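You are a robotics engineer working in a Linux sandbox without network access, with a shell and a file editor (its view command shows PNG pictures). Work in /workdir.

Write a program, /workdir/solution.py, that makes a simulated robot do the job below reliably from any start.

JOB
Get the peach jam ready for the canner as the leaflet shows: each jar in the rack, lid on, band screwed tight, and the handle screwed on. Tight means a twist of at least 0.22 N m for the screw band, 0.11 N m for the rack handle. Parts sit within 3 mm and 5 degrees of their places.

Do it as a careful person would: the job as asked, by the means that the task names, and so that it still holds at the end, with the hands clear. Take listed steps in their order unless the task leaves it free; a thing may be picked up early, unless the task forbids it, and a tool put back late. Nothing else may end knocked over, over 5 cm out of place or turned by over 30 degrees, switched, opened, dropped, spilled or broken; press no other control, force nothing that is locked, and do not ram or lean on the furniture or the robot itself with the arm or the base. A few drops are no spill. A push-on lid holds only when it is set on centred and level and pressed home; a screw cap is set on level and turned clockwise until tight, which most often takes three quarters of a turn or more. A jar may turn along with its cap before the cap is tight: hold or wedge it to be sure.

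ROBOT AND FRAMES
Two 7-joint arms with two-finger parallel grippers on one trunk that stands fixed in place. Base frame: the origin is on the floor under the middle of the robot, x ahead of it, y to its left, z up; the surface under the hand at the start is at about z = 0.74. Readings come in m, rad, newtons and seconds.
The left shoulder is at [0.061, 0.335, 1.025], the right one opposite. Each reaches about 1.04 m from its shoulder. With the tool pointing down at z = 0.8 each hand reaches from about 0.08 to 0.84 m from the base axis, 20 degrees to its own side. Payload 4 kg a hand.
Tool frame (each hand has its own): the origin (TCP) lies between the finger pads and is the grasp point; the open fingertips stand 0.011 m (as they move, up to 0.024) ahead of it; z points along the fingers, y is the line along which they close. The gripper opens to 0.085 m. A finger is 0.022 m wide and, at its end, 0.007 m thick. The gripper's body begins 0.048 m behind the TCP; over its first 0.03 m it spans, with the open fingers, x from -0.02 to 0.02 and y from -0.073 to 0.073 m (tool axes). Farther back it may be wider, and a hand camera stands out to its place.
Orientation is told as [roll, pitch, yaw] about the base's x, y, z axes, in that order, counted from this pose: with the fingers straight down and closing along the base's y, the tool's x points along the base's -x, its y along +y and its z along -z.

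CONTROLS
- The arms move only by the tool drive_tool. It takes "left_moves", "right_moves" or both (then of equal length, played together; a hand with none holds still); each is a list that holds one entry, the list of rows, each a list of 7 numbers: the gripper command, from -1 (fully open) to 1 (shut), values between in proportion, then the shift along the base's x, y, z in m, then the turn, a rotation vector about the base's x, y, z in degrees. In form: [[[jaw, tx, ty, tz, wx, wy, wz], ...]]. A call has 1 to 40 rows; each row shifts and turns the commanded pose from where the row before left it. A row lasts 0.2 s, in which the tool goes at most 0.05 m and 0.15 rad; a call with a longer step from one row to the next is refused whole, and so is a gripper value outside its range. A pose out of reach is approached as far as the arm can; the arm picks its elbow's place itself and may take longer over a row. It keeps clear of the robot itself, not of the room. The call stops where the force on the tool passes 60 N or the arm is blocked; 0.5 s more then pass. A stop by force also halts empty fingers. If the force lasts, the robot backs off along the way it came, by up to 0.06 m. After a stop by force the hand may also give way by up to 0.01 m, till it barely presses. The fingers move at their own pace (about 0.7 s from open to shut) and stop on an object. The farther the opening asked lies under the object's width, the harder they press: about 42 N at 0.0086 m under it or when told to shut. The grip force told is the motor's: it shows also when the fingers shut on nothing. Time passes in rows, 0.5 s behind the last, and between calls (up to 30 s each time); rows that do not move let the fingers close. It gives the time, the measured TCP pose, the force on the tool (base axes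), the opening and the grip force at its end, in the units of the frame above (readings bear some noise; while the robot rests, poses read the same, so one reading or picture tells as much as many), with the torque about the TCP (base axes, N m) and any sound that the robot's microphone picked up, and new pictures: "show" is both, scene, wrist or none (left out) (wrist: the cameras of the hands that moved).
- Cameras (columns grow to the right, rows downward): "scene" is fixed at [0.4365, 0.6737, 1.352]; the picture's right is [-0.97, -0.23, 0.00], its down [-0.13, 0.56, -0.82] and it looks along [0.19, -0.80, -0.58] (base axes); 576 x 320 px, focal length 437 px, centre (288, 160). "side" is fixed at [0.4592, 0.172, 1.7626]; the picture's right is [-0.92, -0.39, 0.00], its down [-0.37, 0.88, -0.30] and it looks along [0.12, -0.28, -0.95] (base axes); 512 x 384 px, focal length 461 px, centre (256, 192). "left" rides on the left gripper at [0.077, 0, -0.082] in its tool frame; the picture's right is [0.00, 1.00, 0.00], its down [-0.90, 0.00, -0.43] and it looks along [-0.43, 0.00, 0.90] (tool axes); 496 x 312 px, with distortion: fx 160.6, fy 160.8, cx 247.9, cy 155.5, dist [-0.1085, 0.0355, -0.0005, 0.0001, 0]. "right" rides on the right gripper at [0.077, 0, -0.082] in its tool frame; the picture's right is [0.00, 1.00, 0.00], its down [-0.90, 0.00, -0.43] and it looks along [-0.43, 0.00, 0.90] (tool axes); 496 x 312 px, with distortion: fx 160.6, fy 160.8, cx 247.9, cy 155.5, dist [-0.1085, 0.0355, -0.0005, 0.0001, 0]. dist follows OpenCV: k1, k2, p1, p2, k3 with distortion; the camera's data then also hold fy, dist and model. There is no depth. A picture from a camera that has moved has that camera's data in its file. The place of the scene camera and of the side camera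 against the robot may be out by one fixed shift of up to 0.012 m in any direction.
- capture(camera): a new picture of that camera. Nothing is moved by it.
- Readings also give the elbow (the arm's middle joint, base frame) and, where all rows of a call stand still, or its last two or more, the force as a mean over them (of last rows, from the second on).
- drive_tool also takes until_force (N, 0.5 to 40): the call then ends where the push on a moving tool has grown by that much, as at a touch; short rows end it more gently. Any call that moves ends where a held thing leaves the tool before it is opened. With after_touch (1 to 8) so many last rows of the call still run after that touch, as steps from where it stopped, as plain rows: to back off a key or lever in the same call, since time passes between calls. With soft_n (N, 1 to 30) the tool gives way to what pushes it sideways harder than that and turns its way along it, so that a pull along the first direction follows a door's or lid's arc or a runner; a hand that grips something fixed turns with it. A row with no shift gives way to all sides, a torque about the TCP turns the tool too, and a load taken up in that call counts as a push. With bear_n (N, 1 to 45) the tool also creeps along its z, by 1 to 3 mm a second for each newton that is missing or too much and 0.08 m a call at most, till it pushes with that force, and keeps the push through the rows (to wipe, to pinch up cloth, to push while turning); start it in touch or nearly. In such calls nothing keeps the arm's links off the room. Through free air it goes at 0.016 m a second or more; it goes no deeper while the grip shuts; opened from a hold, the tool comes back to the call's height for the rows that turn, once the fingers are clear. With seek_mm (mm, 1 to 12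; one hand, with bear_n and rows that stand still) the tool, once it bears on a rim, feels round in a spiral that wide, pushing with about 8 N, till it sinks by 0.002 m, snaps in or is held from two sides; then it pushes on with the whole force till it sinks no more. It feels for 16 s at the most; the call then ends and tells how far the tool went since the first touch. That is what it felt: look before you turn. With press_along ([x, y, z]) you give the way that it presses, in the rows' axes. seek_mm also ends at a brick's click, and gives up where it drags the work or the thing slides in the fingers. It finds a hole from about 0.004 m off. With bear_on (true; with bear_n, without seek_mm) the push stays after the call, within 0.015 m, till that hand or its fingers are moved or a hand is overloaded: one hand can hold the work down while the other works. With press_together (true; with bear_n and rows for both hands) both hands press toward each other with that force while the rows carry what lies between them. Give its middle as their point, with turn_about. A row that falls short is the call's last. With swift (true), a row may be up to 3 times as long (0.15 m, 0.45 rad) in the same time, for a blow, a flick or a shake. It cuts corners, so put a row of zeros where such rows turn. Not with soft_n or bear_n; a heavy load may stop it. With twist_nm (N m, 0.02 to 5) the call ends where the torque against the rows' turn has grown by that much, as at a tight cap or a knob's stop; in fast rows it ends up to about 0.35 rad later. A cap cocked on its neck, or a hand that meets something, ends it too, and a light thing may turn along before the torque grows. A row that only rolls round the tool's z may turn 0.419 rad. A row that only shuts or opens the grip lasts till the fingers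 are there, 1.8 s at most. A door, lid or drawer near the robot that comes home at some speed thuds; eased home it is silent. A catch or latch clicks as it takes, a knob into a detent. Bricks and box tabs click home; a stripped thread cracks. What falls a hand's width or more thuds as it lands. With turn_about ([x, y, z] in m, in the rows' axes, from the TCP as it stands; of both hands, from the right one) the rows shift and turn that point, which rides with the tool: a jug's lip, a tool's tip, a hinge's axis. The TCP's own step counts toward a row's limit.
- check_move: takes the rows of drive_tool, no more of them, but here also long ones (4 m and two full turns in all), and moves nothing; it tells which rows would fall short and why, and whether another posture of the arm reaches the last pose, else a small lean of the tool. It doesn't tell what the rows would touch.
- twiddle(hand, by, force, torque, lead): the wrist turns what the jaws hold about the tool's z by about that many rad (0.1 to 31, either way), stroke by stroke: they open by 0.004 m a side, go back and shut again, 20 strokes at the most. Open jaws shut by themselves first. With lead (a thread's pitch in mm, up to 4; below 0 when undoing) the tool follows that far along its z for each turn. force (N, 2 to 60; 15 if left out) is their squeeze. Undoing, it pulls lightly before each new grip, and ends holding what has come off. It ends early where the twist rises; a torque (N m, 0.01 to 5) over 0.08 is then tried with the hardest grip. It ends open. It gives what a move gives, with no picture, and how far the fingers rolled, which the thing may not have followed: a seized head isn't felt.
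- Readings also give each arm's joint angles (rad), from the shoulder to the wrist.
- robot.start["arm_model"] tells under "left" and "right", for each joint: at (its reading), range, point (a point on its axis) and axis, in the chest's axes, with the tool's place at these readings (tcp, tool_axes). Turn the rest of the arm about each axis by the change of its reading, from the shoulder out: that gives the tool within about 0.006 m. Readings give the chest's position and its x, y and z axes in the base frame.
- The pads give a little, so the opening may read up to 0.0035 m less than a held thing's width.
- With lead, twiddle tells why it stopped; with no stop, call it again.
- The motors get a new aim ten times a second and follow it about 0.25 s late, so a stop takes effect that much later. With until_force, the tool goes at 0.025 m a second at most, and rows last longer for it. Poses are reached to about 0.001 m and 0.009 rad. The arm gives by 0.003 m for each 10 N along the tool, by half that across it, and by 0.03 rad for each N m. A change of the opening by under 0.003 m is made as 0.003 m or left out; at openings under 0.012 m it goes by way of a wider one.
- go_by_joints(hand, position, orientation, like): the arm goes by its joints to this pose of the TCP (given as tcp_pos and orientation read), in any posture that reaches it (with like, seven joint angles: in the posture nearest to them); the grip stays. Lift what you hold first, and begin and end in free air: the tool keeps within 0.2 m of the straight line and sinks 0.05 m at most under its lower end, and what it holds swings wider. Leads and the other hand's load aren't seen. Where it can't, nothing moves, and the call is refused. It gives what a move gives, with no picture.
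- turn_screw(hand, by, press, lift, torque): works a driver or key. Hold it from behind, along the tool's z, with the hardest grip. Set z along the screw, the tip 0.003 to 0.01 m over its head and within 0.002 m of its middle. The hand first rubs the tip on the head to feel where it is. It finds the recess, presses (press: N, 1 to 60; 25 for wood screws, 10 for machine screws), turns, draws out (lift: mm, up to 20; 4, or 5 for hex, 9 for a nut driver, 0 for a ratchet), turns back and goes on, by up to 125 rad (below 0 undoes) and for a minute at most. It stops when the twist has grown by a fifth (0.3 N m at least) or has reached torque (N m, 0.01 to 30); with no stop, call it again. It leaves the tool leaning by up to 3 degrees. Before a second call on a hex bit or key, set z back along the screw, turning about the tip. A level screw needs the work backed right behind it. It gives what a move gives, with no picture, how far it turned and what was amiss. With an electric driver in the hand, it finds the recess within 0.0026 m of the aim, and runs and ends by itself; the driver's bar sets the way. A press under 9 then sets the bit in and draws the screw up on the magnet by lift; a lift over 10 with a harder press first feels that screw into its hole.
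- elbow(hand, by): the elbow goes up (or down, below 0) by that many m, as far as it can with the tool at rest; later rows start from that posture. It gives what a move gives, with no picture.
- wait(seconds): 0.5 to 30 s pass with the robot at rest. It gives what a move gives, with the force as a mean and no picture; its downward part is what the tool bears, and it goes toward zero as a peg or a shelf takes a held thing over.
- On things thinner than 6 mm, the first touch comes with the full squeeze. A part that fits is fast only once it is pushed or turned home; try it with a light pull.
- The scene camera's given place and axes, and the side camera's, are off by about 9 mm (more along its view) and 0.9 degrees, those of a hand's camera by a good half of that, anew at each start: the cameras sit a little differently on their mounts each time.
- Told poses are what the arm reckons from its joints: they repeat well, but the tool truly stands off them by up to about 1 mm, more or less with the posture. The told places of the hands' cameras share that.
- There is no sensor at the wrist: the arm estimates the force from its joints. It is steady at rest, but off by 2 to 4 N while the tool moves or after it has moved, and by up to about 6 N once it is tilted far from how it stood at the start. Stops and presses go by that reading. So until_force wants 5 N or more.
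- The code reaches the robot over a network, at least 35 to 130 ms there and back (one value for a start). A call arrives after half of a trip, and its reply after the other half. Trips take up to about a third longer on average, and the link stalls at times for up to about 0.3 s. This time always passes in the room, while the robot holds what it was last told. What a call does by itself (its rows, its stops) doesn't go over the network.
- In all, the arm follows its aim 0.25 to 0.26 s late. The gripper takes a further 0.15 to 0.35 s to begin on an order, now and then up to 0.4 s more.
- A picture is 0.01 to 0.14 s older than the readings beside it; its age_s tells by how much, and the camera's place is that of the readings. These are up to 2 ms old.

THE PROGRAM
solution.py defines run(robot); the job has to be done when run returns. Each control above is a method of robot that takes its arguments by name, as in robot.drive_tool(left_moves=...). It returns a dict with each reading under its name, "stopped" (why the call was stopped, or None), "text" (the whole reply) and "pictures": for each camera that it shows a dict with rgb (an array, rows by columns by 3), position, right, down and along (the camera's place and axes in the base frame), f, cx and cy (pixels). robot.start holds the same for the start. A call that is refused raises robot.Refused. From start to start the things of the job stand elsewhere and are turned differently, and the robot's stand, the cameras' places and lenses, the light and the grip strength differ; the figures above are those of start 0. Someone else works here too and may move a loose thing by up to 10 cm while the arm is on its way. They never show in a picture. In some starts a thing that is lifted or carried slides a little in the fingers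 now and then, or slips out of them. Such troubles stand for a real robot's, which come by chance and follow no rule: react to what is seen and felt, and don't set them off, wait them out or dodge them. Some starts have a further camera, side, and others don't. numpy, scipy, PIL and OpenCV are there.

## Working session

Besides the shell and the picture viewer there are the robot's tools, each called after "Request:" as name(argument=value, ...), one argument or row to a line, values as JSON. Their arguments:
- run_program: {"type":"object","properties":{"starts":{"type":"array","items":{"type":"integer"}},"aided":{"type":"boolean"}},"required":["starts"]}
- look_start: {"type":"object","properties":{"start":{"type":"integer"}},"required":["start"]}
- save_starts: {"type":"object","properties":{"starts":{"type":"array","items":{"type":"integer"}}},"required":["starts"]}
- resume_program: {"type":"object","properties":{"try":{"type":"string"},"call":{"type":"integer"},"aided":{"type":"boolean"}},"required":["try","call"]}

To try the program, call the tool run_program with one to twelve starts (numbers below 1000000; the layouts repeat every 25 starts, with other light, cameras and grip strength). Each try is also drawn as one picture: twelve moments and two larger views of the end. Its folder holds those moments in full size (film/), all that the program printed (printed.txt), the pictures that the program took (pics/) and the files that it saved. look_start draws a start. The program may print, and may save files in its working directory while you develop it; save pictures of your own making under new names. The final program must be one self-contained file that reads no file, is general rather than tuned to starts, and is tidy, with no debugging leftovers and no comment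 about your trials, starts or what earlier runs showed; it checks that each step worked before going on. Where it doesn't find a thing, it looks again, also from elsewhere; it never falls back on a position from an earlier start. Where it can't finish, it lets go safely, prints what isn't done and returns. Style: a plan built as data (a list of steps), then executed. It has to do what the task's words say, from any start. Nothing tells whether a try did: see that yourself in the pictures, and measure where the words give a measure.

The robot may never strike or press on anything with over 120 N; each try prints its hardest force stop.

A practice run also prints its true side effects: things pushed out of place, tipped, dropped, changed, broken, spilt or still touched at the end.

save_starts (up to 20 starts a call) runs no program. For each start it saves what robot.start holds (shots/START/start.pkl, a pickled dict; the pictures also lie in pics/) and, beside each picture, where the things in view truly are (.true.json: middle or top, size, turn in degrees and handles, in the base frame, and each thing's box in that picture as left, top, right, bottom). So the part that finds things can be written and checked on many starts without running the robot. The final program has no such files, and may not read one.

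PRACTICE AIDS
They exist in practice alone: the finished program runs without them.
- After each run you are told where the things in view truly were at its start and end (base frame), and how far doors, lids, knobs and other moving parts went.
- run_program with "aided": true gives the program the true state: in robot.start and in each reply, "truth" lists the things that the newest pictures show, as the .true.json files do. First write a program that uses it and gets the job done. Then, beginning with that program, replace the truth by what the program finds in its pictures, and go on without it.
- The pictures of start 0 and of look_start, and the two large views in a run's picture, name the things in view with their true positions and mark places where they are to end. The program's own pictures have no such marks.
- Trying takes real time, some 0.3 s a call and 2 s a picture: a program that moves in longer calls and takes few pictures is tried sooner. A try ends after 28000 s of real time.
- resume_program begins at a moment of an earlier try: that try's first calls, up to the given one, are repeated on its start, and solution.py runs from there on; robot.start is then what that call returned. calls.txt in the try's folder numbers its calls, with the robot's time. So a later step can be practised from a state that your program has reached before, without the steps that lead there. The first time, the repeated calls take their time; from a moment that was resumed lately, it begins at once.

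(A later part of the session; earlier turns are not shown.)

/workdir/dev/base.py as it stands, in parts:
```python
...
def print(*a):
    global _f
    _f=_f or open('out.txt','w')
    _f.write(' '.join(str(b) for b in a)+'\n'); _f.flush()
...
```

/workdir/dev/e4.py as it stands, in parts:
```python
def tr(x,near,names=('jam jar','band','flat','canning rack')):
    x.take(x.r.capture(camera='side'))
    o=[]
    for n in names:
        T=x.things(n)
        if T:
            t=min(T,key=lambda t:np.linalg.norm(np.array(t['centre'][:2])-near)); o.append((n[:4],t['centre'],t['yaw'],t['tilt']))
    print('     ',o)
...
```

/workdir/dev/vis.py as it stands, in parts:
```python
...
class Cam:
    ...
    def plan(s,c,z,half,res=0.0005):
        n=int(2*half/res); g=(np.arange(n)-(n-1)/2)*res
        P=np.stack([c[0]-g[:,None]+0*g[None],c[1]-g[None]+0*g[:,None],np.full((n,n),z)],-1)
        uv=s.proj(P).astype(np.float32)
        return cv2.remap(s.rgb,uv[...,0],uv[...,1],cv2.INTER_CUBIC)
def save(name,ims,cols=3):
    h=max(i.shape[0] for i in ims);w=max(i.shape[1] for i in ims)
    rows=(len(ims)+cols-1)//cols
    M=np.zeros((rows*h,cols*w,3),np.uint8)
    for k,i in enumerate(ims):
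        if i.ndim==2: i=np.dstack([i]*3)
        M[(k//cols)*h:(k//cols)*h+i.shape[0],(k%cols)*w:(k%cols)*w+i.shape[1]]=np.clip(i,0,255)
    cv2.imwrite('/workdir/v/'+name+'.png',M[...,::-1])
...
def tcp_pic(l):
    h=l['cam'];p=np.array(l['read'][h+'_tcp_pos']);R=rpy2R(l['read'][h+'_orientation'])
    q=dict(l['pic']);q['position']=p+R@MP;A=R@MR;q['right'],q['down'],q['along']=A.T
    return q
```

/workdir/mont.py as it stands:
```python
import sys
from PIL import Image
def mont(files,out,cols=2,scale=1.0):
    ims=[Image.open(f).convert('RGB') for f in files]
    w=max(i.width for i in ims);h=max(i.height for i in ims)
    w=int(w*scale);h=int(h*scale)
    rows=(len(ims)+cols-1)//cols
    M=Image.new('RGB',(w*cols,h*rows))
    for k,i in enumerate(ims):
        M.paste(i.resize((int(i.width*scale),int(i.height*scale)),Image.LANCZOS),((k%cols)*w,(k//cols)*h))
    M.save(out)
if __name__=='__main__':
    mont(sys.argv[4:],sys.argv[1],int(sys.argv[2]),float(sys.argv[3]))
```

```bash
cd /workdir; cat dev/base.py; cat dev/vis.py; cat dev/a3.py; cat dev/g1.py
```

```text
import pickle, time
import numpy as np, cv2
from scipy.spatial.transform import Rotation as Rot
R0=np.diag([-1.,1.,-1.])
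def rpy2R(o): return Rot.from_euler('xyz',o).as_matrix()@R0
def R2rpy(R): return Rot.from_matrix(R@R0.T).as_euler('xyz')
def down(yaw=0,pitch=0,roll=0): return rpy2R(np.radians([roll,pitch,yaw]))
def jaw_of(w): return float(np.clip(1-2*w/0.085,-1,1))
np.set_printoptions(precision=4,suppress=True,linewidth=200)
_f=None
def print(*a):
    global _f
    _f=_f or open('out.txt','w')
    _f.write(' '.join(str(b) for b in a)+'\n'); _f.flush()
class X:
    def __init__(s,robot):
        s.r=robot; s.last=robot.start; s.jaw={h:(-1. if robot.start[h+'_finger_force']<5 and robot.start[h+'_width']>0.08 else (1. if robot.start[h+'_finger_force']>=5 else jaw_of(robot.start[h+'_width']))) for h in('left','right')}; s.n=0; s.log=[]
        s.truth=robot.start.get('truth')
    def pose(s,h): return np.array(s.last[h+'_tcp_pos']),rpy2R(s.last[h+'_orientation'])
    def take(s,rep):
        s.last={**s.last,**rep}
        if rep.get('truth'): s.truth=rep['truth']
        return rep
    def rows(s,h,p,R,jaw,step=0.04,ang=8.,nmin=1):
        p0,Rc=s.pose(h)
        d=np.zeros(3) if p is None else np.array(p)-p0
        w=np.zeros(3) if R is None else np.degrees(Rot.from_matrix(R@Rc.T).as_rotvec())
        n=int(max(nmin,np.ceil(np.linalg.norm(d)/step),np.ceil(np.linalg.norm(w)/ang)))
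        return [[jaw,*(d/n).tolist(),*(w/n).tolist()] for _ in range(n)]
    def drive(s,h,rows,**k):
        s.jaw[h]=rows[-1][0]
        return s.take(s.r.drive_tool(**{h+'_moves':[rows]},**k))
    def move(s,h,p=None,R=None,jaw=None,step=0.04,ang=8.,still=0,**k):
        jaw=s.jaw[h] if jaw is None else jaw
        rows=s.rows(h,p,R,jaw,step,ang)+[[jaw,0,0,0,0,0,0]]*still
        for i in range(0,len(rows),40):
            rep=s.drive(h,rows[i:i+40],**k)
            if rep['stopped']: print('STOP',rep['stopped']); break
        return rep
    def fine(s,h,p,R,**k):
        s.move(h,p,R,**k)
        for i in range(2):
            q,Q=s.pose(h)
            if np.linalg.norm(q-p)<0.0004 and Rot.from_matrix(R@Q.T).magnitude()<0.004: break
            s.move(h,p,R)
    def say(s,rep):
        print('   |',[l for l in rep['text'].split('\n') if not l.startswith(('left_','right_','chest','time_s'))])
    def grip(s,h,w): return s.drive(h,[[jaw_of(w),0,0,0,0,0,0]])
    def show(s,h,tag=''):
        L=s.last
        print(tag,h,'t',L['time_s'],'p',L[h+'_tcp_pos'],'o',np.degrees(L[h+'_orientation']).round(1),'F',L[h+'_wrist_force'],'T',L[h+'_torque'],'w',L[h+'_width'],L[h+'_finger_force'],'stop',str(L['stopped'])[:60])
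    def snap(s,cam,tag=''):
        rep=s.r.capture(camera=cam)
        pic=rep['pictures'][cam]
        if rep.get('truth'): s.truth=rep['truth']
        d=dict(cam=cam,tag=tag,pic=pic,truth=rep.get('truth'),read={k:v for k,v in s.last.items() if k not in('pictures','text','truth','arm_model')})
        s.log.append(d)
        pickle.dump(s.log,open('log.pkl','wb'))
        return pic
    def things(s,name):
        T=s.truth
        if isinstance(T,dict): T=T.get('things',T)
        return [t for t in T if name in t['name']]
def look_pose(target,dist,yaw=0,elev=64.6):
    """tool pose so that the hand camera looks at target from dist, looking down by elev"""
    R=down(yaw,-(64.6-elev))
    along=R@np.array([-0.43,0,0.903])
    cam=np.array(target)-along*dist
    return cam-R@np.array([0.077,0,-0.082]),R
def tipahead(w): return float(np.interp(w,[0.006,0.03,0.05,0.06,0.072,0.085],[0.0241,0.0234,0.0209,0.0188,0.0155,0.0106]))
def lean(yaw,tilt): return down(yaw,-tilt)
def path(x,h,p1,a0,a1,jaw=None,**k):
    """a=(yaw,tilt) unwrapped"""
    jaw=x.jaw[h] if jaw is None else jaw
    p0,Rc=x.pose(h); a0=np.array(a0,float);a1=np.array(a1,float)
    n=int(max(1,np.ceil(np.linalg.norm(np.array(p1)-p0)/0.04),np.ceil(np.linalg.norm(a1-a0)/7.5)))
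    rows=[]
    for i in range(1,n+1):
        R=lean(*(a0+(a1-a0)*i/n)); rows.append([jaw,*((np.array(p1)-p0)/n).tolist(),*np.degrees(Rot.from_matrix(R@Rc.T).as_rotvec()).tolist()]); Rc=R
    for i in range(0,n,40):
        c=x.r.check_move(**{h+'_moves':[rows[i:i+40]]}); print('check',{k:v for k,v in c.items() if k not in('truth','pictures')})
        rep=x.drive(h,rows[i:i+40],**k)
    x.show(h,'path'); print('    j',rep[h+'_joint angles'])
import numpy as np, cv2, pickle
from scipy.spatial.transform import Rotation as Rot
from base import *
from builtins import print
class Cam:
    def __init__(s,pic,corr=None):
        s.rgb=pic['rgb']; s.C=np.array(pic['position'],float)
        R=np.array([pic['right'],pic['down'],pic['along']],float).T
        u,_,v=np.linalg.svd(R); s.R=u@v
        s.f=np.array([pic['f'],pic.get('fy',pic['f'])]); s.c=np.array([pic['cx'],pic['cy']])-0.5
        s.d=np.array(pic.get('dist',[0]*5),float)
        if corr is not None:
            s.C=s.C+s.R@corr[:3]; s.R=s.R@Rot.from_rotvec(corr[3:6]).as_matrix()
            if len(corr)>6:
                s.f=s.f*(1+corr[6]); s.c=s.c+corr[7:9]
            if len(corr)>9: s.d=s.d+np.array([corr[9],corr[10],0,0,0])
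    def proj(s,P):
        Q=(np.asarray(P)-s.C)@s.R
        z=np.maximum(Q[...,2],1e-4); x=Q[...,0]/z; y=Q[...,1]/z
        r2=x*x+y*y; k1,k2,p1,p2,k3=s.d
        g=1+r2*(k1+r2*(k2+r2*k3))
        return np.stack([x*g+2*p1*x*y+p2*(r2+2*x*x),y*g+p1*(r2+2*y*y)+2*p2*x*y],-1)*s.f+s.c
    def rays(s,uv):
        uv=np.asarray(uv,float).reshape(-1,1,2)
        K=np.array([[s.f[0],0,s.c[0]],[0,s.f[1],s.c[1]],[0,0,1]])
        n=cv2.undistortPointsIter(uv,K,s.d,None,None,(3,50,1e-9)).reshape(-1,2)
        return np.c_[n,np.ones(len(n))]@s.R.T
    def hit(s,uv,z):
        d=s.rays(uv); return s.C+d*((z-s.C[2])/d[:,2])[:,None]
    def plan(s,c,z,half,res=0.0005):
        n=int(2*half/res); g=(np.arange(n)-(n-1)/2)*res
        P=np.stack([c[0]-g[:,None]+0*g[None],c[1]-g[None]+0*g[:,None],np.full((n,n),z)],-1)
        uv=s.proj(P).astype(np.float32)
        return cv2.remap(s.rgb,uv[...,0],uv[...,1],cv2.INTER_CUBIC)
def save(name,ims,cols=3):
    h=max(i.shape[0] for i in ims);w=max(i.shape[1] for i in ims)
    rows=(len(ims)+cols-1)//cols
    M=np.zeros((rows*h,cols*w,3),np.uint8)
    for k,i in enumerate(ims):
        if i.ndim==2: i=np.dstack([i]*3)
        M[(k//cols)*h:(k//cols)*h+i.shape[0],(k%cols)*w:(k%cols)*w+i.shape[1]]=np.clip(i,0,255)
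    cv2.imwrite('/workdir/v/'+name+'.png',M[...,::-1])
MP=np.array([0.077,0,-0.0815]); MR=np.array([[0,1,0],[-0.9027,0,-0.4303],[-0.4303,0,0.9027]]).T
def tcp_pic(l):
    h=l['cam'];p=np.array(l['read'][h+'_tcp_pos']);R=rpy2R(l['read'][h+'_orientation'])
    q=dict(l['pic']);q['position']=p+R@MP;A=R@MR;q['right'],q['down'],q['along']=A.T
    return q
from vis import *
from scipy.optimize import least_squares
from scipy.spatial import cKDTree
from scipy import ndimage as ni
L=pickle.load(open('../runs/005_start3/log.pkl','rb'))
c=np.array([0.593,0.116]); yaw=np.radians(-97)
def holes(cam,z=0.749):
    res=0.0005;half=0.11
    im=cam.plan(c,z,half,res).astype(float).mean(-1)
    bg=cv2.morphologyEx(im,cv2.MORPH_CLOSE,cv2.getStructuringElement(cv2.MORPH_ELLIPSE,(25,25)))
    d=1-im/np.maximum(bg,1)
    lab,n=ni.label(d>0.45)
    out=[];N=im.shape[0]
    for i,sl in enumerate(ni.find_objects(lab)):
        m=lab==i+1;a=m.sum()
        if not 100<a<260: continue
        yy,xx=np.nonzero(m); ev=np.linalg.eigvalsh(np.cov(yy,xx))
        if ev[1]/ev[0]>1.35: continue
        out.append([c[0]-(yy.mean()-(N-1)/2)*res,c[1]-(xx.mean()-(N-1)/2)*res,z,np.sqrt(a/np.pi)*res])
    return np.array(out)
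NR=[8,12,20,24]
def pat(R,x,y,a,z):
    return np.vstack([np.c_[x+r*np.cos(a+np.arange(n)*2*np.pi/n),y+r*np.sin(a+np.arange(n)*2*np.pi/n),np.full(n,z)] for r,n in zip(R,NR)])
R_=[0.024,0.044,0.064,0.083]
for h in('left','right'):
    V=[l for l in L if l['cam']==h]
    for l in V:
        p=np.array(l['read'][h+'_tcp_pos']);R=rpy2R(l['read'][h+'_orientation']); cam=Cam(l['pic'])
        print(R.T@(cam.C-p), (R.T@cam.R).T.ravel()[[0,2,4,6]])
    H=[holes(Cam(l['pic'])) for l in V]
    T=cKDTree(pat(R_,*c,yaw,0)[:,:2]); obs=[]
    for l,hh in zip(V,H):
        d,i=T.query(hh[:,:2]); m=d<0.007
        obs.append((i[m],Cam(l['pic']).proj(hh[m,:3])))
    for full in(0,1):
        def res(x,per=False):
            P=pat(x[:4],*x[4:8])
            o=[(Cam(l['pic'],x[8:]).proj(P[i])-uv) for l,(i,uv) in zip(V,obs)]
            return o if per else np.concatenate(o).ravel()
        r=least_squares(res,np.r_[R_,c,yaw,0.749,np.zeros(6+5*full)],loss='soft_l1',f_scale=0.3,x_scale=0.001)
        np.set_printoptions(precision=5)
        print(h,r.x[:8],np.degrees(r.x[6]),r.x[8:],np.std(res(r.x)),[o.mean(0).round(2).tolist() for o in res(r.x,1)])
        if not full: np.save('corr3%s.npy'%h,r.x[8:])
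exec(open('../src/10_geometry.py').read())
import json,time
H=Pose(np.array([0.5489,0.0603,0.7944]),90,50)
S=hand_solids(H,0.0552)
print(len(hand_points(0.069)))
print(clearance(Pose(np.array([0.5416,0.0852,0.8268]),-20,22),0.069,S),clearance(Pose(np.array([0.5441,0.0904,0.8234]),-60,25),0.068,S),clearance(Pose(np.array([0.5441,0.0906,0.8245]),-60,25),0.057,S))
SH={'left':np.array([0.061,0.335,1.025]),'right':np.array([0.061,-0.335,1.025])}
def slack(h,p): return ARM_LENGTH-np.linalg.norm(p.backed(WRIST_BEHIND).point-SH[h])
def plan(rack,yaw,k,board):
    J=[rack+0.0594*heading(yaw+45+90*i) for i in range(4)]
    c=J[k]; sol=[Cylinder.standing(j,0.0285,0.749,0.816) for i,j in enumerate(J) if i!=k]+[Cylinder.standing(j,0.0325,0.749,0.773) for i,j in enumerate(J) if i!=k]
    sol+=[Box(at_height(board,0.753),np.array([.125,.125,.013]),np.eye(3)),Box(np.array([.7,0,.7]),np.array([1,1,.05]),np.eye(3))]
    out=[]
    for Hh,Tt in(('left','right'),('right','left')):
        for az in range(0,360,6):
            for ht in(44,48,52,56):
                hp=Pose.putting([-0.011,0,tips_ahead(0.056)],at_height(c,0.7905)+0.001*heading(az),az+180,ht)
                if min(slack(Hh,hp),slack(Hh,hp.backed(0.05)))<0: continue
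                if heading(az)[1]*(1 if Hh=='left' else -1)<0.3: continue
                ch=clearance(hp,0.066,sol)
                if ch<0.003: continue
                hs=hand_solids(hp,0.056)
                for d in range(-30,31,10):
                    for tt in(15,22,30,36,42):
                        tp=[Pose.putting([0,0,tips_ahead(0.057)],at_height(c,0.807),az+d+e,tt) for e in(-8,8)]
                        if min(slack(Tt,p) for p in tp)<0: continue
                        ct=min(clearance(p,0.065,sol+hs) for p in tp)
                        out.append((round(min(ch,ct)*1000,1),Hh,az,ht,d,tt,round(ch*1000,1)))
    return max(out) if out else None
for s in(10,11,2,6,0,17,15,5,18):
    T=json.load(open(f'../shots/{s}/pics/000_side.true.json'))['things']+json.load(open(f'../shots/{s}/pics/000_left.true.json'))['things']
    r=[t for t in T if 'canning rack' in t['name']][0];b=[t for t in T if 'board' in t['name']][0]
    for sh in(0,0.04):
        t=time.time()
        print(s,r['centre'][:2],sh,[plan(np.array(r['centre'])-[sh,0,0],wrapped(r['yaw'],90),k,b['centre']) for k in range(4)],flush=True)
```

```bash
cd /workdir; ls start0/pics v; cat shots/0/pics/000_side.true.json | head -c 5000; cat solution.py | tail -60
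```

```text
start0/pics:
000_left.json
000_left.png
000_right.json
000_right.png
000_scene.json
000_scene.png
000_side.json
000_side.png

v:
a.png
b.png
{"time_s": 0.0, "things": [{"name": "small canning rack", "centre": [0.716, -0.019, 0.757], "size": [0.192, 0.192, 0.033], "yaw": -89.0, "tilt": 0, "foot_top_z": [0.74, 0.773], "box": [141, 170, 226, 252]}, {"name": "little peach jam jar", "centre": [0.691, 0.24, 0.775], "size": [0.056, 0.056, 0.062], "yaw": -90.0, "tilt": 0, "foot_top_z": [0.744, 0.806], "box": [124, 309, 156, 337]}, {"name": "flat canning lid", "centre": [0.609, -0.21, 0.763], "size": [0.051, 0.051, 0.004], "yaw": -96.0, "tilt": 0, "foot_top_z": [0.761, 0.765], "box": [249, 142, 271, 162]}, {"name": "little peach jam jar", "centre": [0.69, 0.149, 0.775], "size": [0.056, 0.056, 0.062], "yaw": -90.0, "tilt": 0, "foot_top_z": [0.744, 0.806], "box": [144, 267, 174, 296]}, {"name": "flat canning lid", "centre": [0.601, -0.287, 0.763], "size": [0.051, 0.051, 0.004], "yaw": -96.0, "tilt": 0, "foot_top_z": [0.761, 0.765], "box": [264, 115, 286, 135]}, {"name": "little peach jam jar", "centre": [0.6, 0.24, 0.775], "size": [0.056, 0.056, 0.062], "yaw": -90.0, "tilt": 0, "foot_top_z": [0.744, 0.806], "box": [164, 326, 195, 356]}, {"name": "flat canning lid", "centre": [0.686, -0.218, 0.763], "size": [0.051, 0.051, 0.004], "yaw": -96.0, "tilt": 0, "foot_top_z": [0.761, 0.765], "box": [220, 127, 241, 147]}, {"name": "little peach jam jar", "centre": [0.6, 0.149, 0.775], "size": [0.056, 0.056, 0.062], "yaw": -90.0, "tilt": 0, "foot_top_z": [0.744, 0.806], "box": [184, 284, 213, 313]}, {"name": "flat canning lid", "centre": [0.678, -0.295, 0.763], "size": [0.051, 0.051, 0.004], "yaw": -96.0, "tilt": 0, "foot_top_z": [0.761, 0.765], "box": [236, 101, 257, 121]}, {"name":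 "screw band", "centre": [0.503, -0.353, 0.747], "size": [0.057, 0.057, 0.014], "yaw": -112.0, "tilt": 0, "foot_top_z": [0.74, 0.754], "box": [310, 108, 334, 131]}, {"name": "screw band", "centre": [0.681, -0.378, 0.755], "size": [0.057, 0.057, 0.014], "yaw": -138.0, "tilt": 0, "foot_top_z": [0.748, 0.762], "box": [247, 73, 270, 96]}, {"name": "screw band", "centre": [0.764, -0.226, 0.755], "size": [0.057, 0.057, 0.014], "yaw": -96.0, "tilt": 0, "foot_top_z": [0.748, 0.762], "box": [190, 113, 214, 136]}, {"name": "screw band", "centre": [0.756, -0.304, 0.755], "size": [0.057, 0.057, 0.014], "yaw": -96.0, "tilt": 0, "foot_top_z": [0.748, 0.762], "box": [207, 87, 230, 111]}, {"name": "rack handle", "centre": [0.874, -0.391, 0.753], "size": [0.032, 0.032, 0.114], "yaw": 172.0, "tilt": 87, "foot_top_z": [0.729, 0.778], "box": [171, 35, 209, 74]}, {"name": "blue enamel jar tray", "centre": [0.645, 0.195, 0.745], "size": [0.19, 0.19, 0.01], "yaw": -90.0, "tilt": 0, "foot_top_z": [0.74, 0.75], "box": [113, 255, 229, 372]}, {"name": "lid drying board", "centre": [0.678, -0.296, 0.753], "size": [0.25, 0.25, 0.026], "yaw": -96.0, "tilt": 0, "foot_top_z": [0.74, 0.766], "box": [176, 51, 316, 181]}]}        L=s.last
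        print(tag,h,'t',L['time_s'],'p',L[h+'_tcp_pos'],'o',np.degrees(L[h+'_orientation']).round(1),'F',L[h+'_wrist_force'],'T',L[h+'_torque'],'w',L[h+'_width'],L[h+'_finger_force'],'stop',str(L['stopped'])[:60])
    def snap(s,cam,tag=''):
        rep=s.r.capture(camera=cam)
        pic=rep['pictures'][cam]
        if rep.get('truth'): s.truth=rep['truth']
        d=dict(cam=cam,tag=tag,pic=pic,truth=rep.get('truth'),read={k:v for k,v in s.last.items() if k not in('pictures','text','truth','arm_model')})
        s.log.append(d)
        pickle.dump(s.log,open('log.pkl','wb'))
        return pic
    def things(s,name):
        T=s.truth
        if isinstance(T,dict): T=T.get('things',T)
        return [t for t in T if name in t['name']]
def look_pose(target,dist,yaw=0,elev=64.6):
    """tool pose so that the hand camera looks at target from dist, looking down by elev"""
    R=down(yaw,-(64.6-elev))
    along=R@np.array([-0.43,0,0.903])
    cam=np.array(target)-along*dist
    return cam-R@np.array([0.077,0,-0.082]),R
def tipahead(w): return float(np.interp(w,[0.006,0.03,0.05,0.06,0.072,0.085],[0.0241,0.0234,0.0209,0.0188,0.0155,0.0106]))
def lean(yaw,tilt): return down(yaw,-tilt)
def path(x,h,p1,a0,a1,jaw=None,**k):
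    """a=(yaw,tilt) unwrapped"""
    jaw=x.jaw[h] if jaw is None else jaw
    p0,Rc=x.pose(h); a0=np.array(a0,float);a1=np.array(a1,float)
    n=int(max(1,np.ceil(np.linalg.norm(np.array(p1)-p0)/0.04),np.ceil(np.linalg.norm(a1-a0)/7.5)))
    rows=[]
    for i in range(1,n+1):
        R=lean(*(a0+(a1-a0)*i/n)); rows.append([jaw,*((np.array(p1)-p0)/n).tolist(),*np.degrees(Rot.from_matrix(R@Rc.T).as_rotvec()).tolist()]); Rc=R
    for i in range(0,n,40):
        c=x.r.check_move(**{h+'_moves':[rows[i:i+40]]}); print('check',{k:v for k,v in c.items() if k not in('truth','pictures')})
        rep=x.drive(h,rows[i:i+40],**k)
    x.show(h,'path'); print('    j',rep[h+'_joint angles'])
def tr(x,near,names=('jam jar','band','flat','canning rack')):
    x.take(x.r.capture(camera='side'))
    o=[]
    for n in names:
        T=x.things(n)
        if T:
            t=min(T,key=lambda t:np.linalg.norm(np.array(t['centre'][:2])-near)); o.append((n[:4],t['centre'],t['yaw'],t['tilt']))
    print('     ',o)
def run(robot):
    x=X(robot); x.jaw['left']=jaw_of(0.068); x.jaw['right']=1
    c=np.array([0.5487,0.0825]); H,T='right','left'
    b=25
    def at(y): R=lean(y,b); return np.r_[c,0.806]-R@np.array([0,0,tipahead(0.057)]),R
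    p,R=x.pose(T); x.move(T,p+[0,0.0,0.04],R)
    for w,sg,n in((0.053,1,8),(0.053,-1,12),(0.051,-1,7),(0.0,-1,8),(0.0,-1,8)):
        p,R=at(-60 if sg<0 else -85)
        x.move(T,p+[0,0,0.03],R,jaw=jaw_of(0.068)); x.fine(T,p,R); x.show(T,'at')
        x.grip(T,w); x.show(T,'grip')
        for i in range(n):
            p,R=x.pose(T)
            rep=x.drive(T,[[x.jaw[T],0,0,0,0,0,1.5*sg]]*2+[[x.jaw[T],0,0,0,0,0,0]]*2,turn_about=(np.r_[c,0.807]-p).tolist())
            x.take(x.r.capture(camera='left'))
            g=lambda n:min(x.things(n),key=lambda t:np.linalg.norm(np.array(t['centre'][:2])-c))
            F=np.array(rep[T+'_wrist_force']);d=np.array(rep[T+'_tcp_pos'])-np.r_[c,0.807]
            print('  yaw %.1f Tz %.2f (axis %.2f) holder %.2f F %s rel %d jar %d'%(np.degrees(rep[T+'_orientation'][2]),rep[T+'_torque'][2],rep[T+'_torque'][2]+np.cross(d,F)[2],rep[H+'_torque'][2],F,(g('band')['yaw']-g('jam jar')['yaw'])%360,g('jam jar')['yaw']),[l for l in rep['text'].split('\n') if 'sound' in l or 'crack' in l or 'hear' in l],rep['stopped'] or '')
        x.grip(T,0.068); p,R=x.pose(T); x.move(T,p+[0,0.0,0.03],R)
```

View /workdir/shots/0/pics/000_side.png

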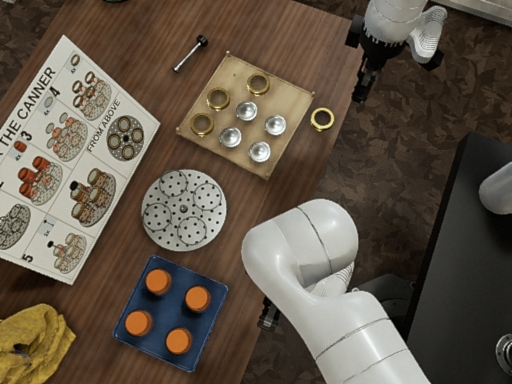

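View /workdir/shots/0/pics/000_scene.png

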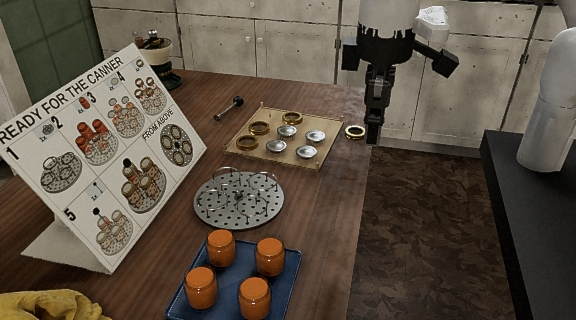

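```bash
cd /workdir; cat > dev/lay.py <<'E'
import json,glob,numpy as np
def layout(s):
    T=[]
    for f in sorted(glob.glob(f'/workdir/shots/{s}/pics/*.true.json')):
        for t in json.load(open(f))['things']:
            if not any(t['name']==u['name'] and t['centre']==u['centre'] for u in T): T.append(t)
    return T
if __name__=='__main__':
    for s in range(25):
        T=layout(s); g=lambda n:[t for t in T if n in t['name']]
        f=lambda t:'%.3f,%.3f'%tuple(t['centre'][:2])
        r=g('canning rack')[0];b=g('board')[0];h=g('handle')[0];tr=g('tray')[0]
        print(s,'rack',f(r),int(r['yaw']),'tray',f(tr),int(tr['yaw']),'board',f(b),int(b['yaw']),'H',f(h),h['centre'][2],int(h['yaw']),h['tilt'],'B',' '.join(f(t)+('' if t['centre'][2]>0.75 else 'T') for t in g('band')))
E
python3 dev/lay.py
```

```text
0 rack 0.716,-0.019 -89 tray 0.645,0.195 -90 board 0.678,-0.296 -96 H 0.874,-0.391 0.753 172 87 B 0.503,-0.353T 0.681,-0.378 0.764,-0.226 0.756,-0.304
1 rack 0.648,0.008 -176 tray 0.594,0.248 -93 board 0.615,-0.250 -90 H 0.693,-0.328 0.805 -90 0 B 0.529,-0.432T 0.615,-0.328 0.693,-0.172 0.693,-0.250
2 rack 0.723,0.071 -91 tray 0.644,0.301 -91 board 0.665,-0.200 -90 H 0.811,-0.276 0.758 -103 82 B 0.511,-0.310T 0.665,-0.278 0.743,-0.122 0.743,-0.200
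3 rack 0.593,0.116 -97 tray 0.555,0.350 -90 board 0.565,-0.150 -90 H 0.723,-0.236 0.753 -30 87 B 0.397,-0.208T 0.581,-0.242 0.643,-0.072 0.643,-0.150
4 rack 0.668,0.027 -83 tray 0.605,0.250 -90 board 0.615,-0.250 -90 H 0.758,-0.278 0.758 19 83 B 0.537,-0.328 0.783,-0.364T 0.693,-0.172 0.693,-0.250
5 rack 0.599,-0.017 -91 tray 0.547,0.202 -88 board 0.565,-0.300 -90 H 0.710,-0.364 0.757 18 92 B 0.448,-0.475T 0.565,-0.378 0.643,-0.222 0.643,-0.300
6 rack 0.719,0.029 -87 tray 0.648,0.249 -93 board 0.665,-0.250 -90 H 0.888,-0.328 0.753 144 87 B 0.510,-0.287T 0.739,-0.340 0.743,-0.172 0.743,-0.250
7 rack 0.623,0.023 -95 tray 0.555,0.250 -90 board 0.565,-0.250 -90 H 0.711,-0.272 0.758 46 83 B 0.665,-0.408T 0.545,-0.341 0.643,-0.172 0.643,-0.250
8 rack 0.672,0.112 -93 tray 0.605,0.350 -90 board 0.615,-0.150 -90 H 0.616,-0.246 0.758 -112 83 B 0.493,-0.306T 0.781,-0.258T 0.693,-0.072 0.693,-0.150
9 rack 0.698,0.113 -90 tray 0.645,0.348 -81 board 0.677,-0.147 -92 H 0.758,-0.268 0.758 -102 82 B 0.664,-0.319T 0.674,-0.225 0.758,-0.072 0.755,-0.150
10 rack 0.704,0.167 -87 tray 0.655,0.400 -90 board 0.675,-0.103 -92 H 0.814,-0.187 0.757 -136 92 B 0.503,-0.211T 0.746,-0.177 0.756,-0.028 0.753,-0.106
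11 rack 0.716,0.145 -94 tray 0.642,0.400 -85 board 0.665,-0.100 -90 H 0.742,-0.199 0.757 -126 92 B 0.498,-0.169T 0.665,-0.178 0.743,-0.022 0.743,-0.100
12 rack 0.646,-0.017 -87 tray 0.605,0.200 -90 board 0.615,-0.300 -90 H 0.602,-0.406 0.761 -104 87 B 0.526,-0.484T 0.782,-0.342T 0.693,-0.222 0.693,-0.300
13 rack 0.695,0.015 -90 tray 0.650,0.246 -85 board 0.665,-0.250 -90 H 0.809,-0.130 0.757 145 92 B 0.596,-0.421T 0.720,-0.323 0.740,-0.172 0.743,-0.250
14 rack 0.697,0.127 -86 tray 0.655,0.350 -90 board 0.665,-0.150 -90 H 0.820,-0.249 0.753 -9 87 B 0.505,-0.243T 0.665,-0.228 0.743,-0.072 0.747,-0.160
15 rack 0.703,-0.049 -88 tray 0.640,0.203 -90 board 0.665,-0.300 -90 H 0.827,-0.409 0.753 -15 87 B 0.554,-0.493T 0.665,-0.378 0.743,-0.222 0.756,-0.315
16 rack 0.664,0.126 -96 tray 0.605,0.350 -90 board 0.615,-0.150 -90 H 0.693,-0.228 0.805 -90 0 B 0.560,-0.333T 0.781,-0.231T 0.693,-0.072 0.693,-0.150
17 rack 0.706,-0.042 -78 tray 0.655,0.198 -90 board 0.695,-0.314 -89 H 0.759,-0.409 0.758 -86 83 B 0.618,-0.393 0.696,-0.392 0.772,-0.235 0.773,-0.313
18 rack 0.707,0.141 -77 tray 0.651,0.395 -89 board 0.684,-0.117 -91 H 0.761,-0.196 0.805 -91 0 B 0.505,-0.154T 0.683,-0.195 0.763,-0.040 0.762,-0.118
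19 rack 0.717,0.032 -91 tray 0.655,0.250 -90 board 0.689,-0.245 -92 H 0.764,-0.326 0.805 -92 0 B 0.604,-0.332 0.686,-0.323 0.770,-0.170 0.767,-0.248
20 rack 0.694,0.035 -89 tray 0.655,0.250 -90 board 0.665,-0.250 -90 H 0.673,-0.113 0.758 -169 83 B 0.618,-0.433T 0.665,-0.328 0.743,-0.172 0.830,-0.262T
21 rack 0.595,0.015 -90 tray 0.555,0.250 -90 board 0.565,-0.250 -90 H 0.713,-0.115 0.753 19 87 B 0.441,-0.431T 0.721,-0.351T 0.643,-0.172 0.643,-0.250
22 rack 0.709,0.119 -91 tray 0.643,0.346 -84 board 0.673,-0.159 -87 H 0.745,-0.009 0.754 98 87 B 0.493,-0.205T 0.677,-0.237 0.747,-0.078 0.751,-0.155
23 rack 0.670,0.061 -81 tray 0.605,0.300 -90 board 0.615,-0.200 -90 H 0.759,-0.293 0.757 -51 92 B 0.547,-0.374T 0.615,-0.278 0.697,-0.109 0.693,-0.200
24 rack 0.716,0.076 -78 tray 0.611,0.304 -91 board 0.673,-0.197 -91 H 0.826,-0.287 0.753 155 87 B 0.594,-0.381T 0.672,-0.275 0.753,-0.120 0.851,-0.206T
```

```bash
cd /workdir/dev; python3 - <<'E'
from vis import *
for r in ('004','005','006','007','008'):
    L=pickle.load(open(f'../runs/{r}_start3/log.pkl','rb'))
    print(r,[(i,l['cam'][0],l['tag']) for i,l in enumerate(L)])
E
cd ..; python3 mont.py v/a.png 3 1.0 shots/1/pics/000_right.png shots/4/pics/000_right.png shots/13/pics/000_right.png shots/20/pics/000_right.png shots/22/pics/000_right.png shots/11/pics/000_left.png; tail -3 runs/006_start3/calls.txt; ls -la runs/006_start3 | head -20
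```

```text
004 [(0, 'l', 'rack'), (1, 'l', 'rack'), (2, 'l', 'rack'), (3, 'l', 'rack'), (4, 'l', 'rack'), (5, 'l', 'leaflet'), (6, 'l', 'jar'), (7, 'l', 'jar'), (8, 'r', 'board'), (9, 'r', 'lid'), (10, 'r', 'lid'), (11, 'r', 'band'), (12, 'r', 'handle'), (13, 'r', 'handle'), (14, 'r', 'handle')]
005 [(0, 'l', 'rack'), (1, 'l', 'rack'), (2, 'l', 'rack'), (3, 'l', 'rack'), (4, 'l', 'rack'), (5, 'l', 'rack'), (6, 'l', 'rack'), (7, 'l', 'rack'), (8, 'r', 'rack'), (9, 'r', 'rack'), (10, 'r', 'rack'), (11, 'r', 'rack'), (12, 'r', 'rack'), (13, 'r', 'rack'), (14, 'r', 'rack'), (15, 'r', 'rack')]
006 [(0, 'l', 'jar'), (1, 'l', 'jar0'), (2, 'l', 'jarheld'), (3, 'l', 'jarheld'), (4, 'l', 'jarin'), (5, 'l', 'jar'), (6, 'l', 'jar0'), (7, 'l', 'jarheld'), (8, 'l', 'jarheld'), (9, 'l', 'jarin'), (10, 'l', 'jar'), (11, 'l', 'jar0'), (12, 'l', 'jarheld'), (13, 'l', 'jarheld'), (14, 'l', 'jarin'), (15, 'l', 'jar'), (16, 'l', 'jar0'), (17, 'l', 'jarheld'), (18, 'l', 'jarheld'), (19, 'l', 'jarin'), (20, 'r', 'lid'), (21, 'r', 'lid0'), (22, 'r', 'lidheld'), (23, 'r', 'lidheld'), (24, 'r', 'lid'), (25, 'r', 'lid0'), (26, 'r', 'lidheld'), (27, 'r', 'lidheld'), (28, 'r', 'lid'), (29, 'r', 'lid0'), (30, 'r', 'lidheld'), (31, 'r', 'lidheld'), (32, 'r', 'lidon'), (33, 'r', 'lid'), (34, 'r', 'lid0'), (35, 'r', 'lidheld'), (36, 'r', 'lidheld'), (37, 'r', 'lidon')]
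007 [(0, 'r', 'band'), (1, 'r', 'band0'), (2, 'r', 'bandheld'), (3, 'r', 'bandheld'), (4, 'r', 'banddown'), (5, 'r', 'banddown')]
008 [(0, 'r', 'banddown'), (1, 'r', 'bandon')]
174 189.3 s drive_tool
175 189.4 s capture
176 190.6 s drive_tool
total 19212
drwxr-xr-x  4 agent agent     4096 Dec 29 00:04 .
drwxr-xr-x 12 agent agent     4096 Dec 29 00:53 ..
-rw-r--r--  1 agent agent     3726 Jan  1  1970 calls.txt
drwxr-xr-x  2 agent agent     4096 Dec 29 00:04 film
-rw-r--r--  1 agent agent  1850473 Jan  1  1970 film.png
-rw-r--r--  1 agent agent 17780698 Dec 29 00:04 log.pkl
-rw-r--r--  1 agent agent    11690 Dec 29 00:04 out.txt
drwxr-xr-x  2 agent agent     4096 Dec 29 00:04 pics
-rw-r--r--  1 agent agent        0 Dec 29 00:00 printed.txt
-rw-r--r--  1 agent agent     5708 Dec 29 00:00 solution.py
```

View /workdir/v/a.png

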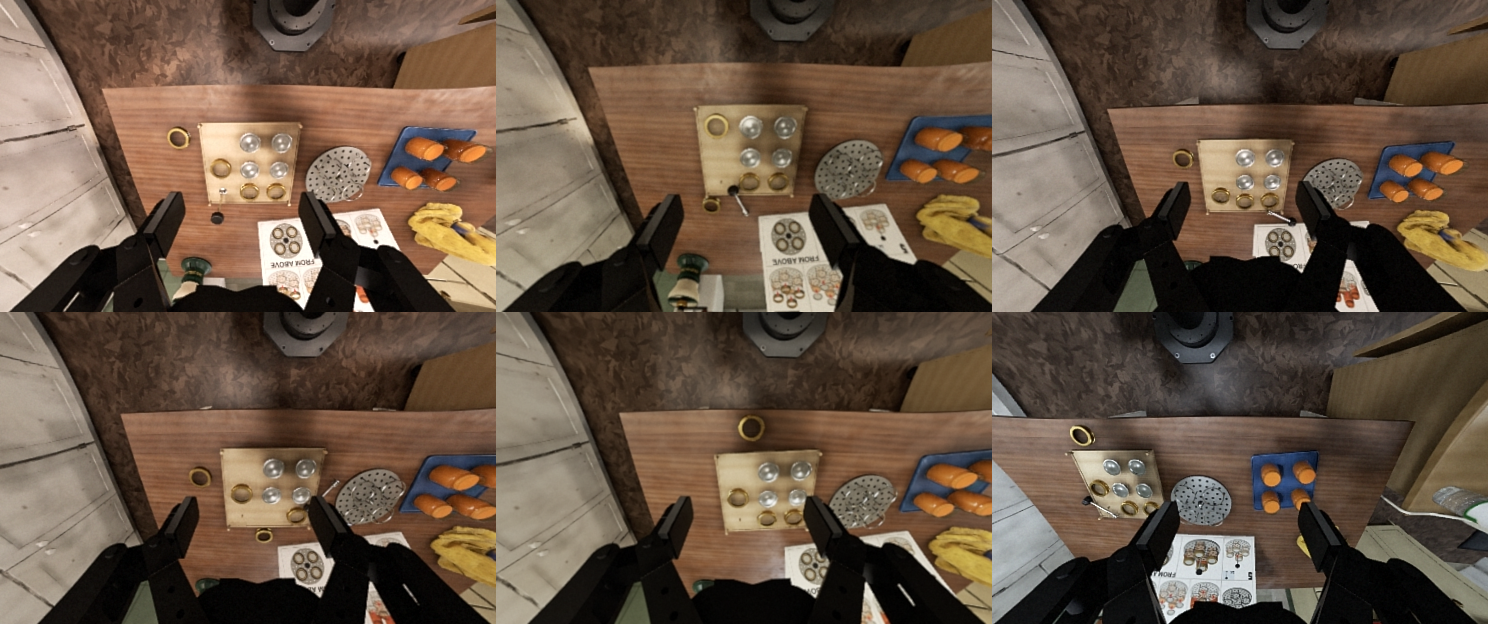

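```bash
cd /workdir/dev; python3 - <<'E'
from vis import *
A=pickle.load(open('../runs/004_start3/log.pkl','rb'));B=pickle.load(open('../runs/006_start3/log.pkl','rb'));C=pickle.load(open('../runs/007_start3/log.pkl','rb'));D=pickle.load(open('../runs/008_start3/log.pkl','rb'))
ims=[A[12],A[13],B[0],B[2],B[28],B[30],C[0],C[2],D[1]]
save('a',[cv2.resize(l['pic']['rgb'][85:265,128:368],None,fx=2,fy=2,interpolation=cv2.INTER_CUBIC) for l in ims],3)
E
```

```text
(no output)
```

View /workdir/v/a.png

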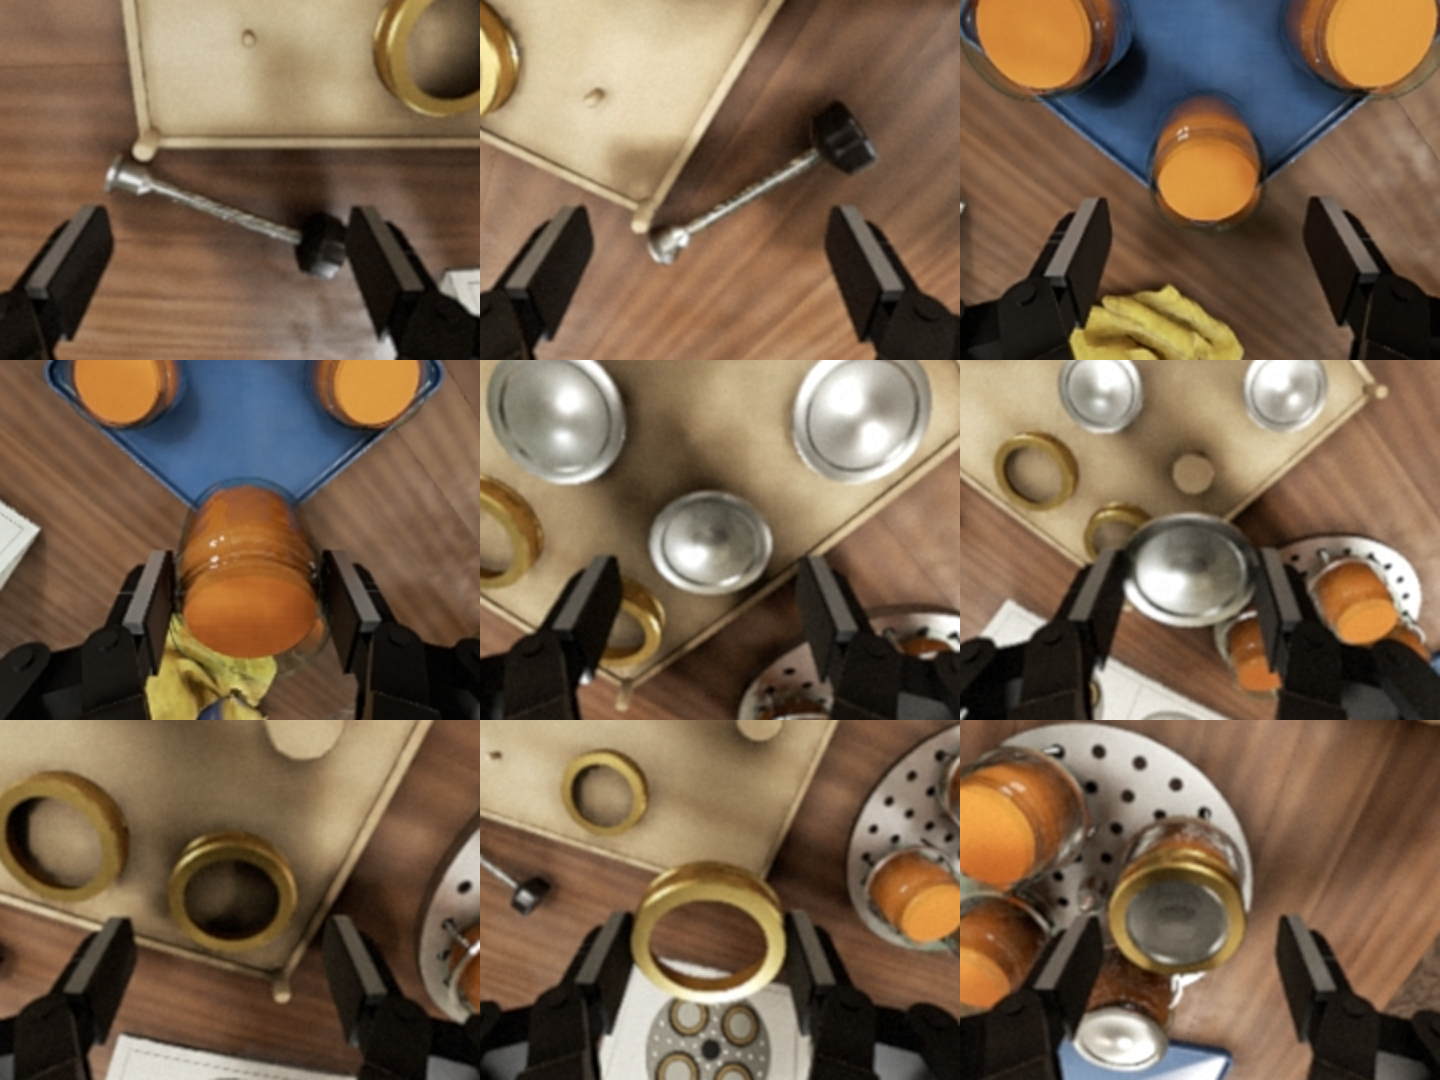

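```bash
cd /workdir/dev; python3 - <<'E'
from vis import *
A=pickle.load(open('../runs/004_start3/log.pkl','rb'))
corr=np.load('corrT3right.npy')
ims=[]
for i in (12,13,14):
    cam=Cam(tcp_pic(A[i]),corr); print(cam.C)
    im=cam.plan([0.723,-0.236],0.752,0.07,0.00025)
    for k in range(0,560,40):
        im[k,:6]=255; im[:6,k]=255
    ims.append(im)
save('a',ims,3)
print([t for t in A[12]['truth'] if 'handle' in t['name']])
import pickle
S=pickle.load(open('../shots/0/start.pkl','rb'))
for h in('left','right'):
    m=S['arm_model'][h]; print(h,type(m), m if not isinstance(m,dict) else {k:v for k,v in m.items()})
E
```

```text
[ 0.627  -0.2317  0.8779]
[ 0.6685 -0.1685  0.8791]
[ 0.7438 -0.172   0.8791]
[{'name': 'rack handle', 'centre': [0.723, -0.236, 0.753], 'size': [0.032, 0.032, 0.114], 'yaw': -30.0, 'tilt': 87, 'foot_top_z': [0.729, 0.778]}]
left <class 'dict'> {'at': [0.2447, 0.42534, -0.4749, 1.42401, 0.19443, 1.33849, 2.41519], 'range': [[-3.05433, 3.05433], [-2.19911, 2.19911], [-3.05433, 3.05433], [0.03491, 2.53073], [-3.05433, 3.05433], [-2.04204, 2.04204], [-3.05433, 3.05433]], 'point': [[0.06, 0.33, -0.1284], [0.0613, 0.3352, 0.0], [0.1471, 0.3204, 0.1916], [0.2274, 0.2945, 0.3845], [0.3748, 0.1546, 0.3378], [0.4517, 0.0859, 0.3134], [0.4515, 0.0856, 0.146]], 'axis': [[0.0, 0.0, -1.0], [0.2423, 0.9702, 0.0], [0.4004, -0.1, 0.9109], [0.6196, 0.7619, -0.1887], [0.7264, -0.6477, -0.2298], [0.6654, 0.7465, -0.0007], [-0.0002, -0.0008, -1.0]], 'slides': [False, False, False, False, False, False, False], 'tcp': [0.4515, 0.0855, 0.0039], 'tool_axes': [[-1.0, 0.0017, 0.0002], [0.0017, 1.0, -0.0008], [-0.0002, -0.0008, -1.0]]}
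right <class 'dict'> {'at': [-0.84526, 0.66497, -1.56486, 1.61967, 0.66584, 1.52961, 2.39145], 'range': [[-3.05433, 3.05433], [-2.19911, 2.19911], [-3.05433, 3.05433], [0.03491, 2.53073], [-3.05433, 3.05433], [-2.04204, 2.04204], [-3.05433, 3.05433]], 'point': [[0.06, -0.33, -0.1284], [0.056, -0.3336, 0.0], [0.1373, -0.4349, 0.1656], [0.2202, -0.5282, 0.3351], [0.3691, -0.3824, 0.3302], [0.4463, -0.31, 0.3258], [0.4461, -0.31, 0.1583]], 'axis': [[0.0, 0.0, 1.0], [0.7482, 0.6635, 0.0], [-0.4094, 0.4616, -0.787], [-0.5178, 0.5927, 0.617], [-0.7304, -0.6818, 0.042], [-0.6824, 0.731, -0.0003], [0.0004, 0.0008, 1.0]], 'slides': [False, False, False, False, False, False, False], 'tcp': [0.4461, -0.3101, 0.0163], 'tool_axes': [[-1.0, -0.0009, 0.0004], [-0.0009, 1.0, -0.0008], [-0.0004, -0.0008, -1.0]]}
```

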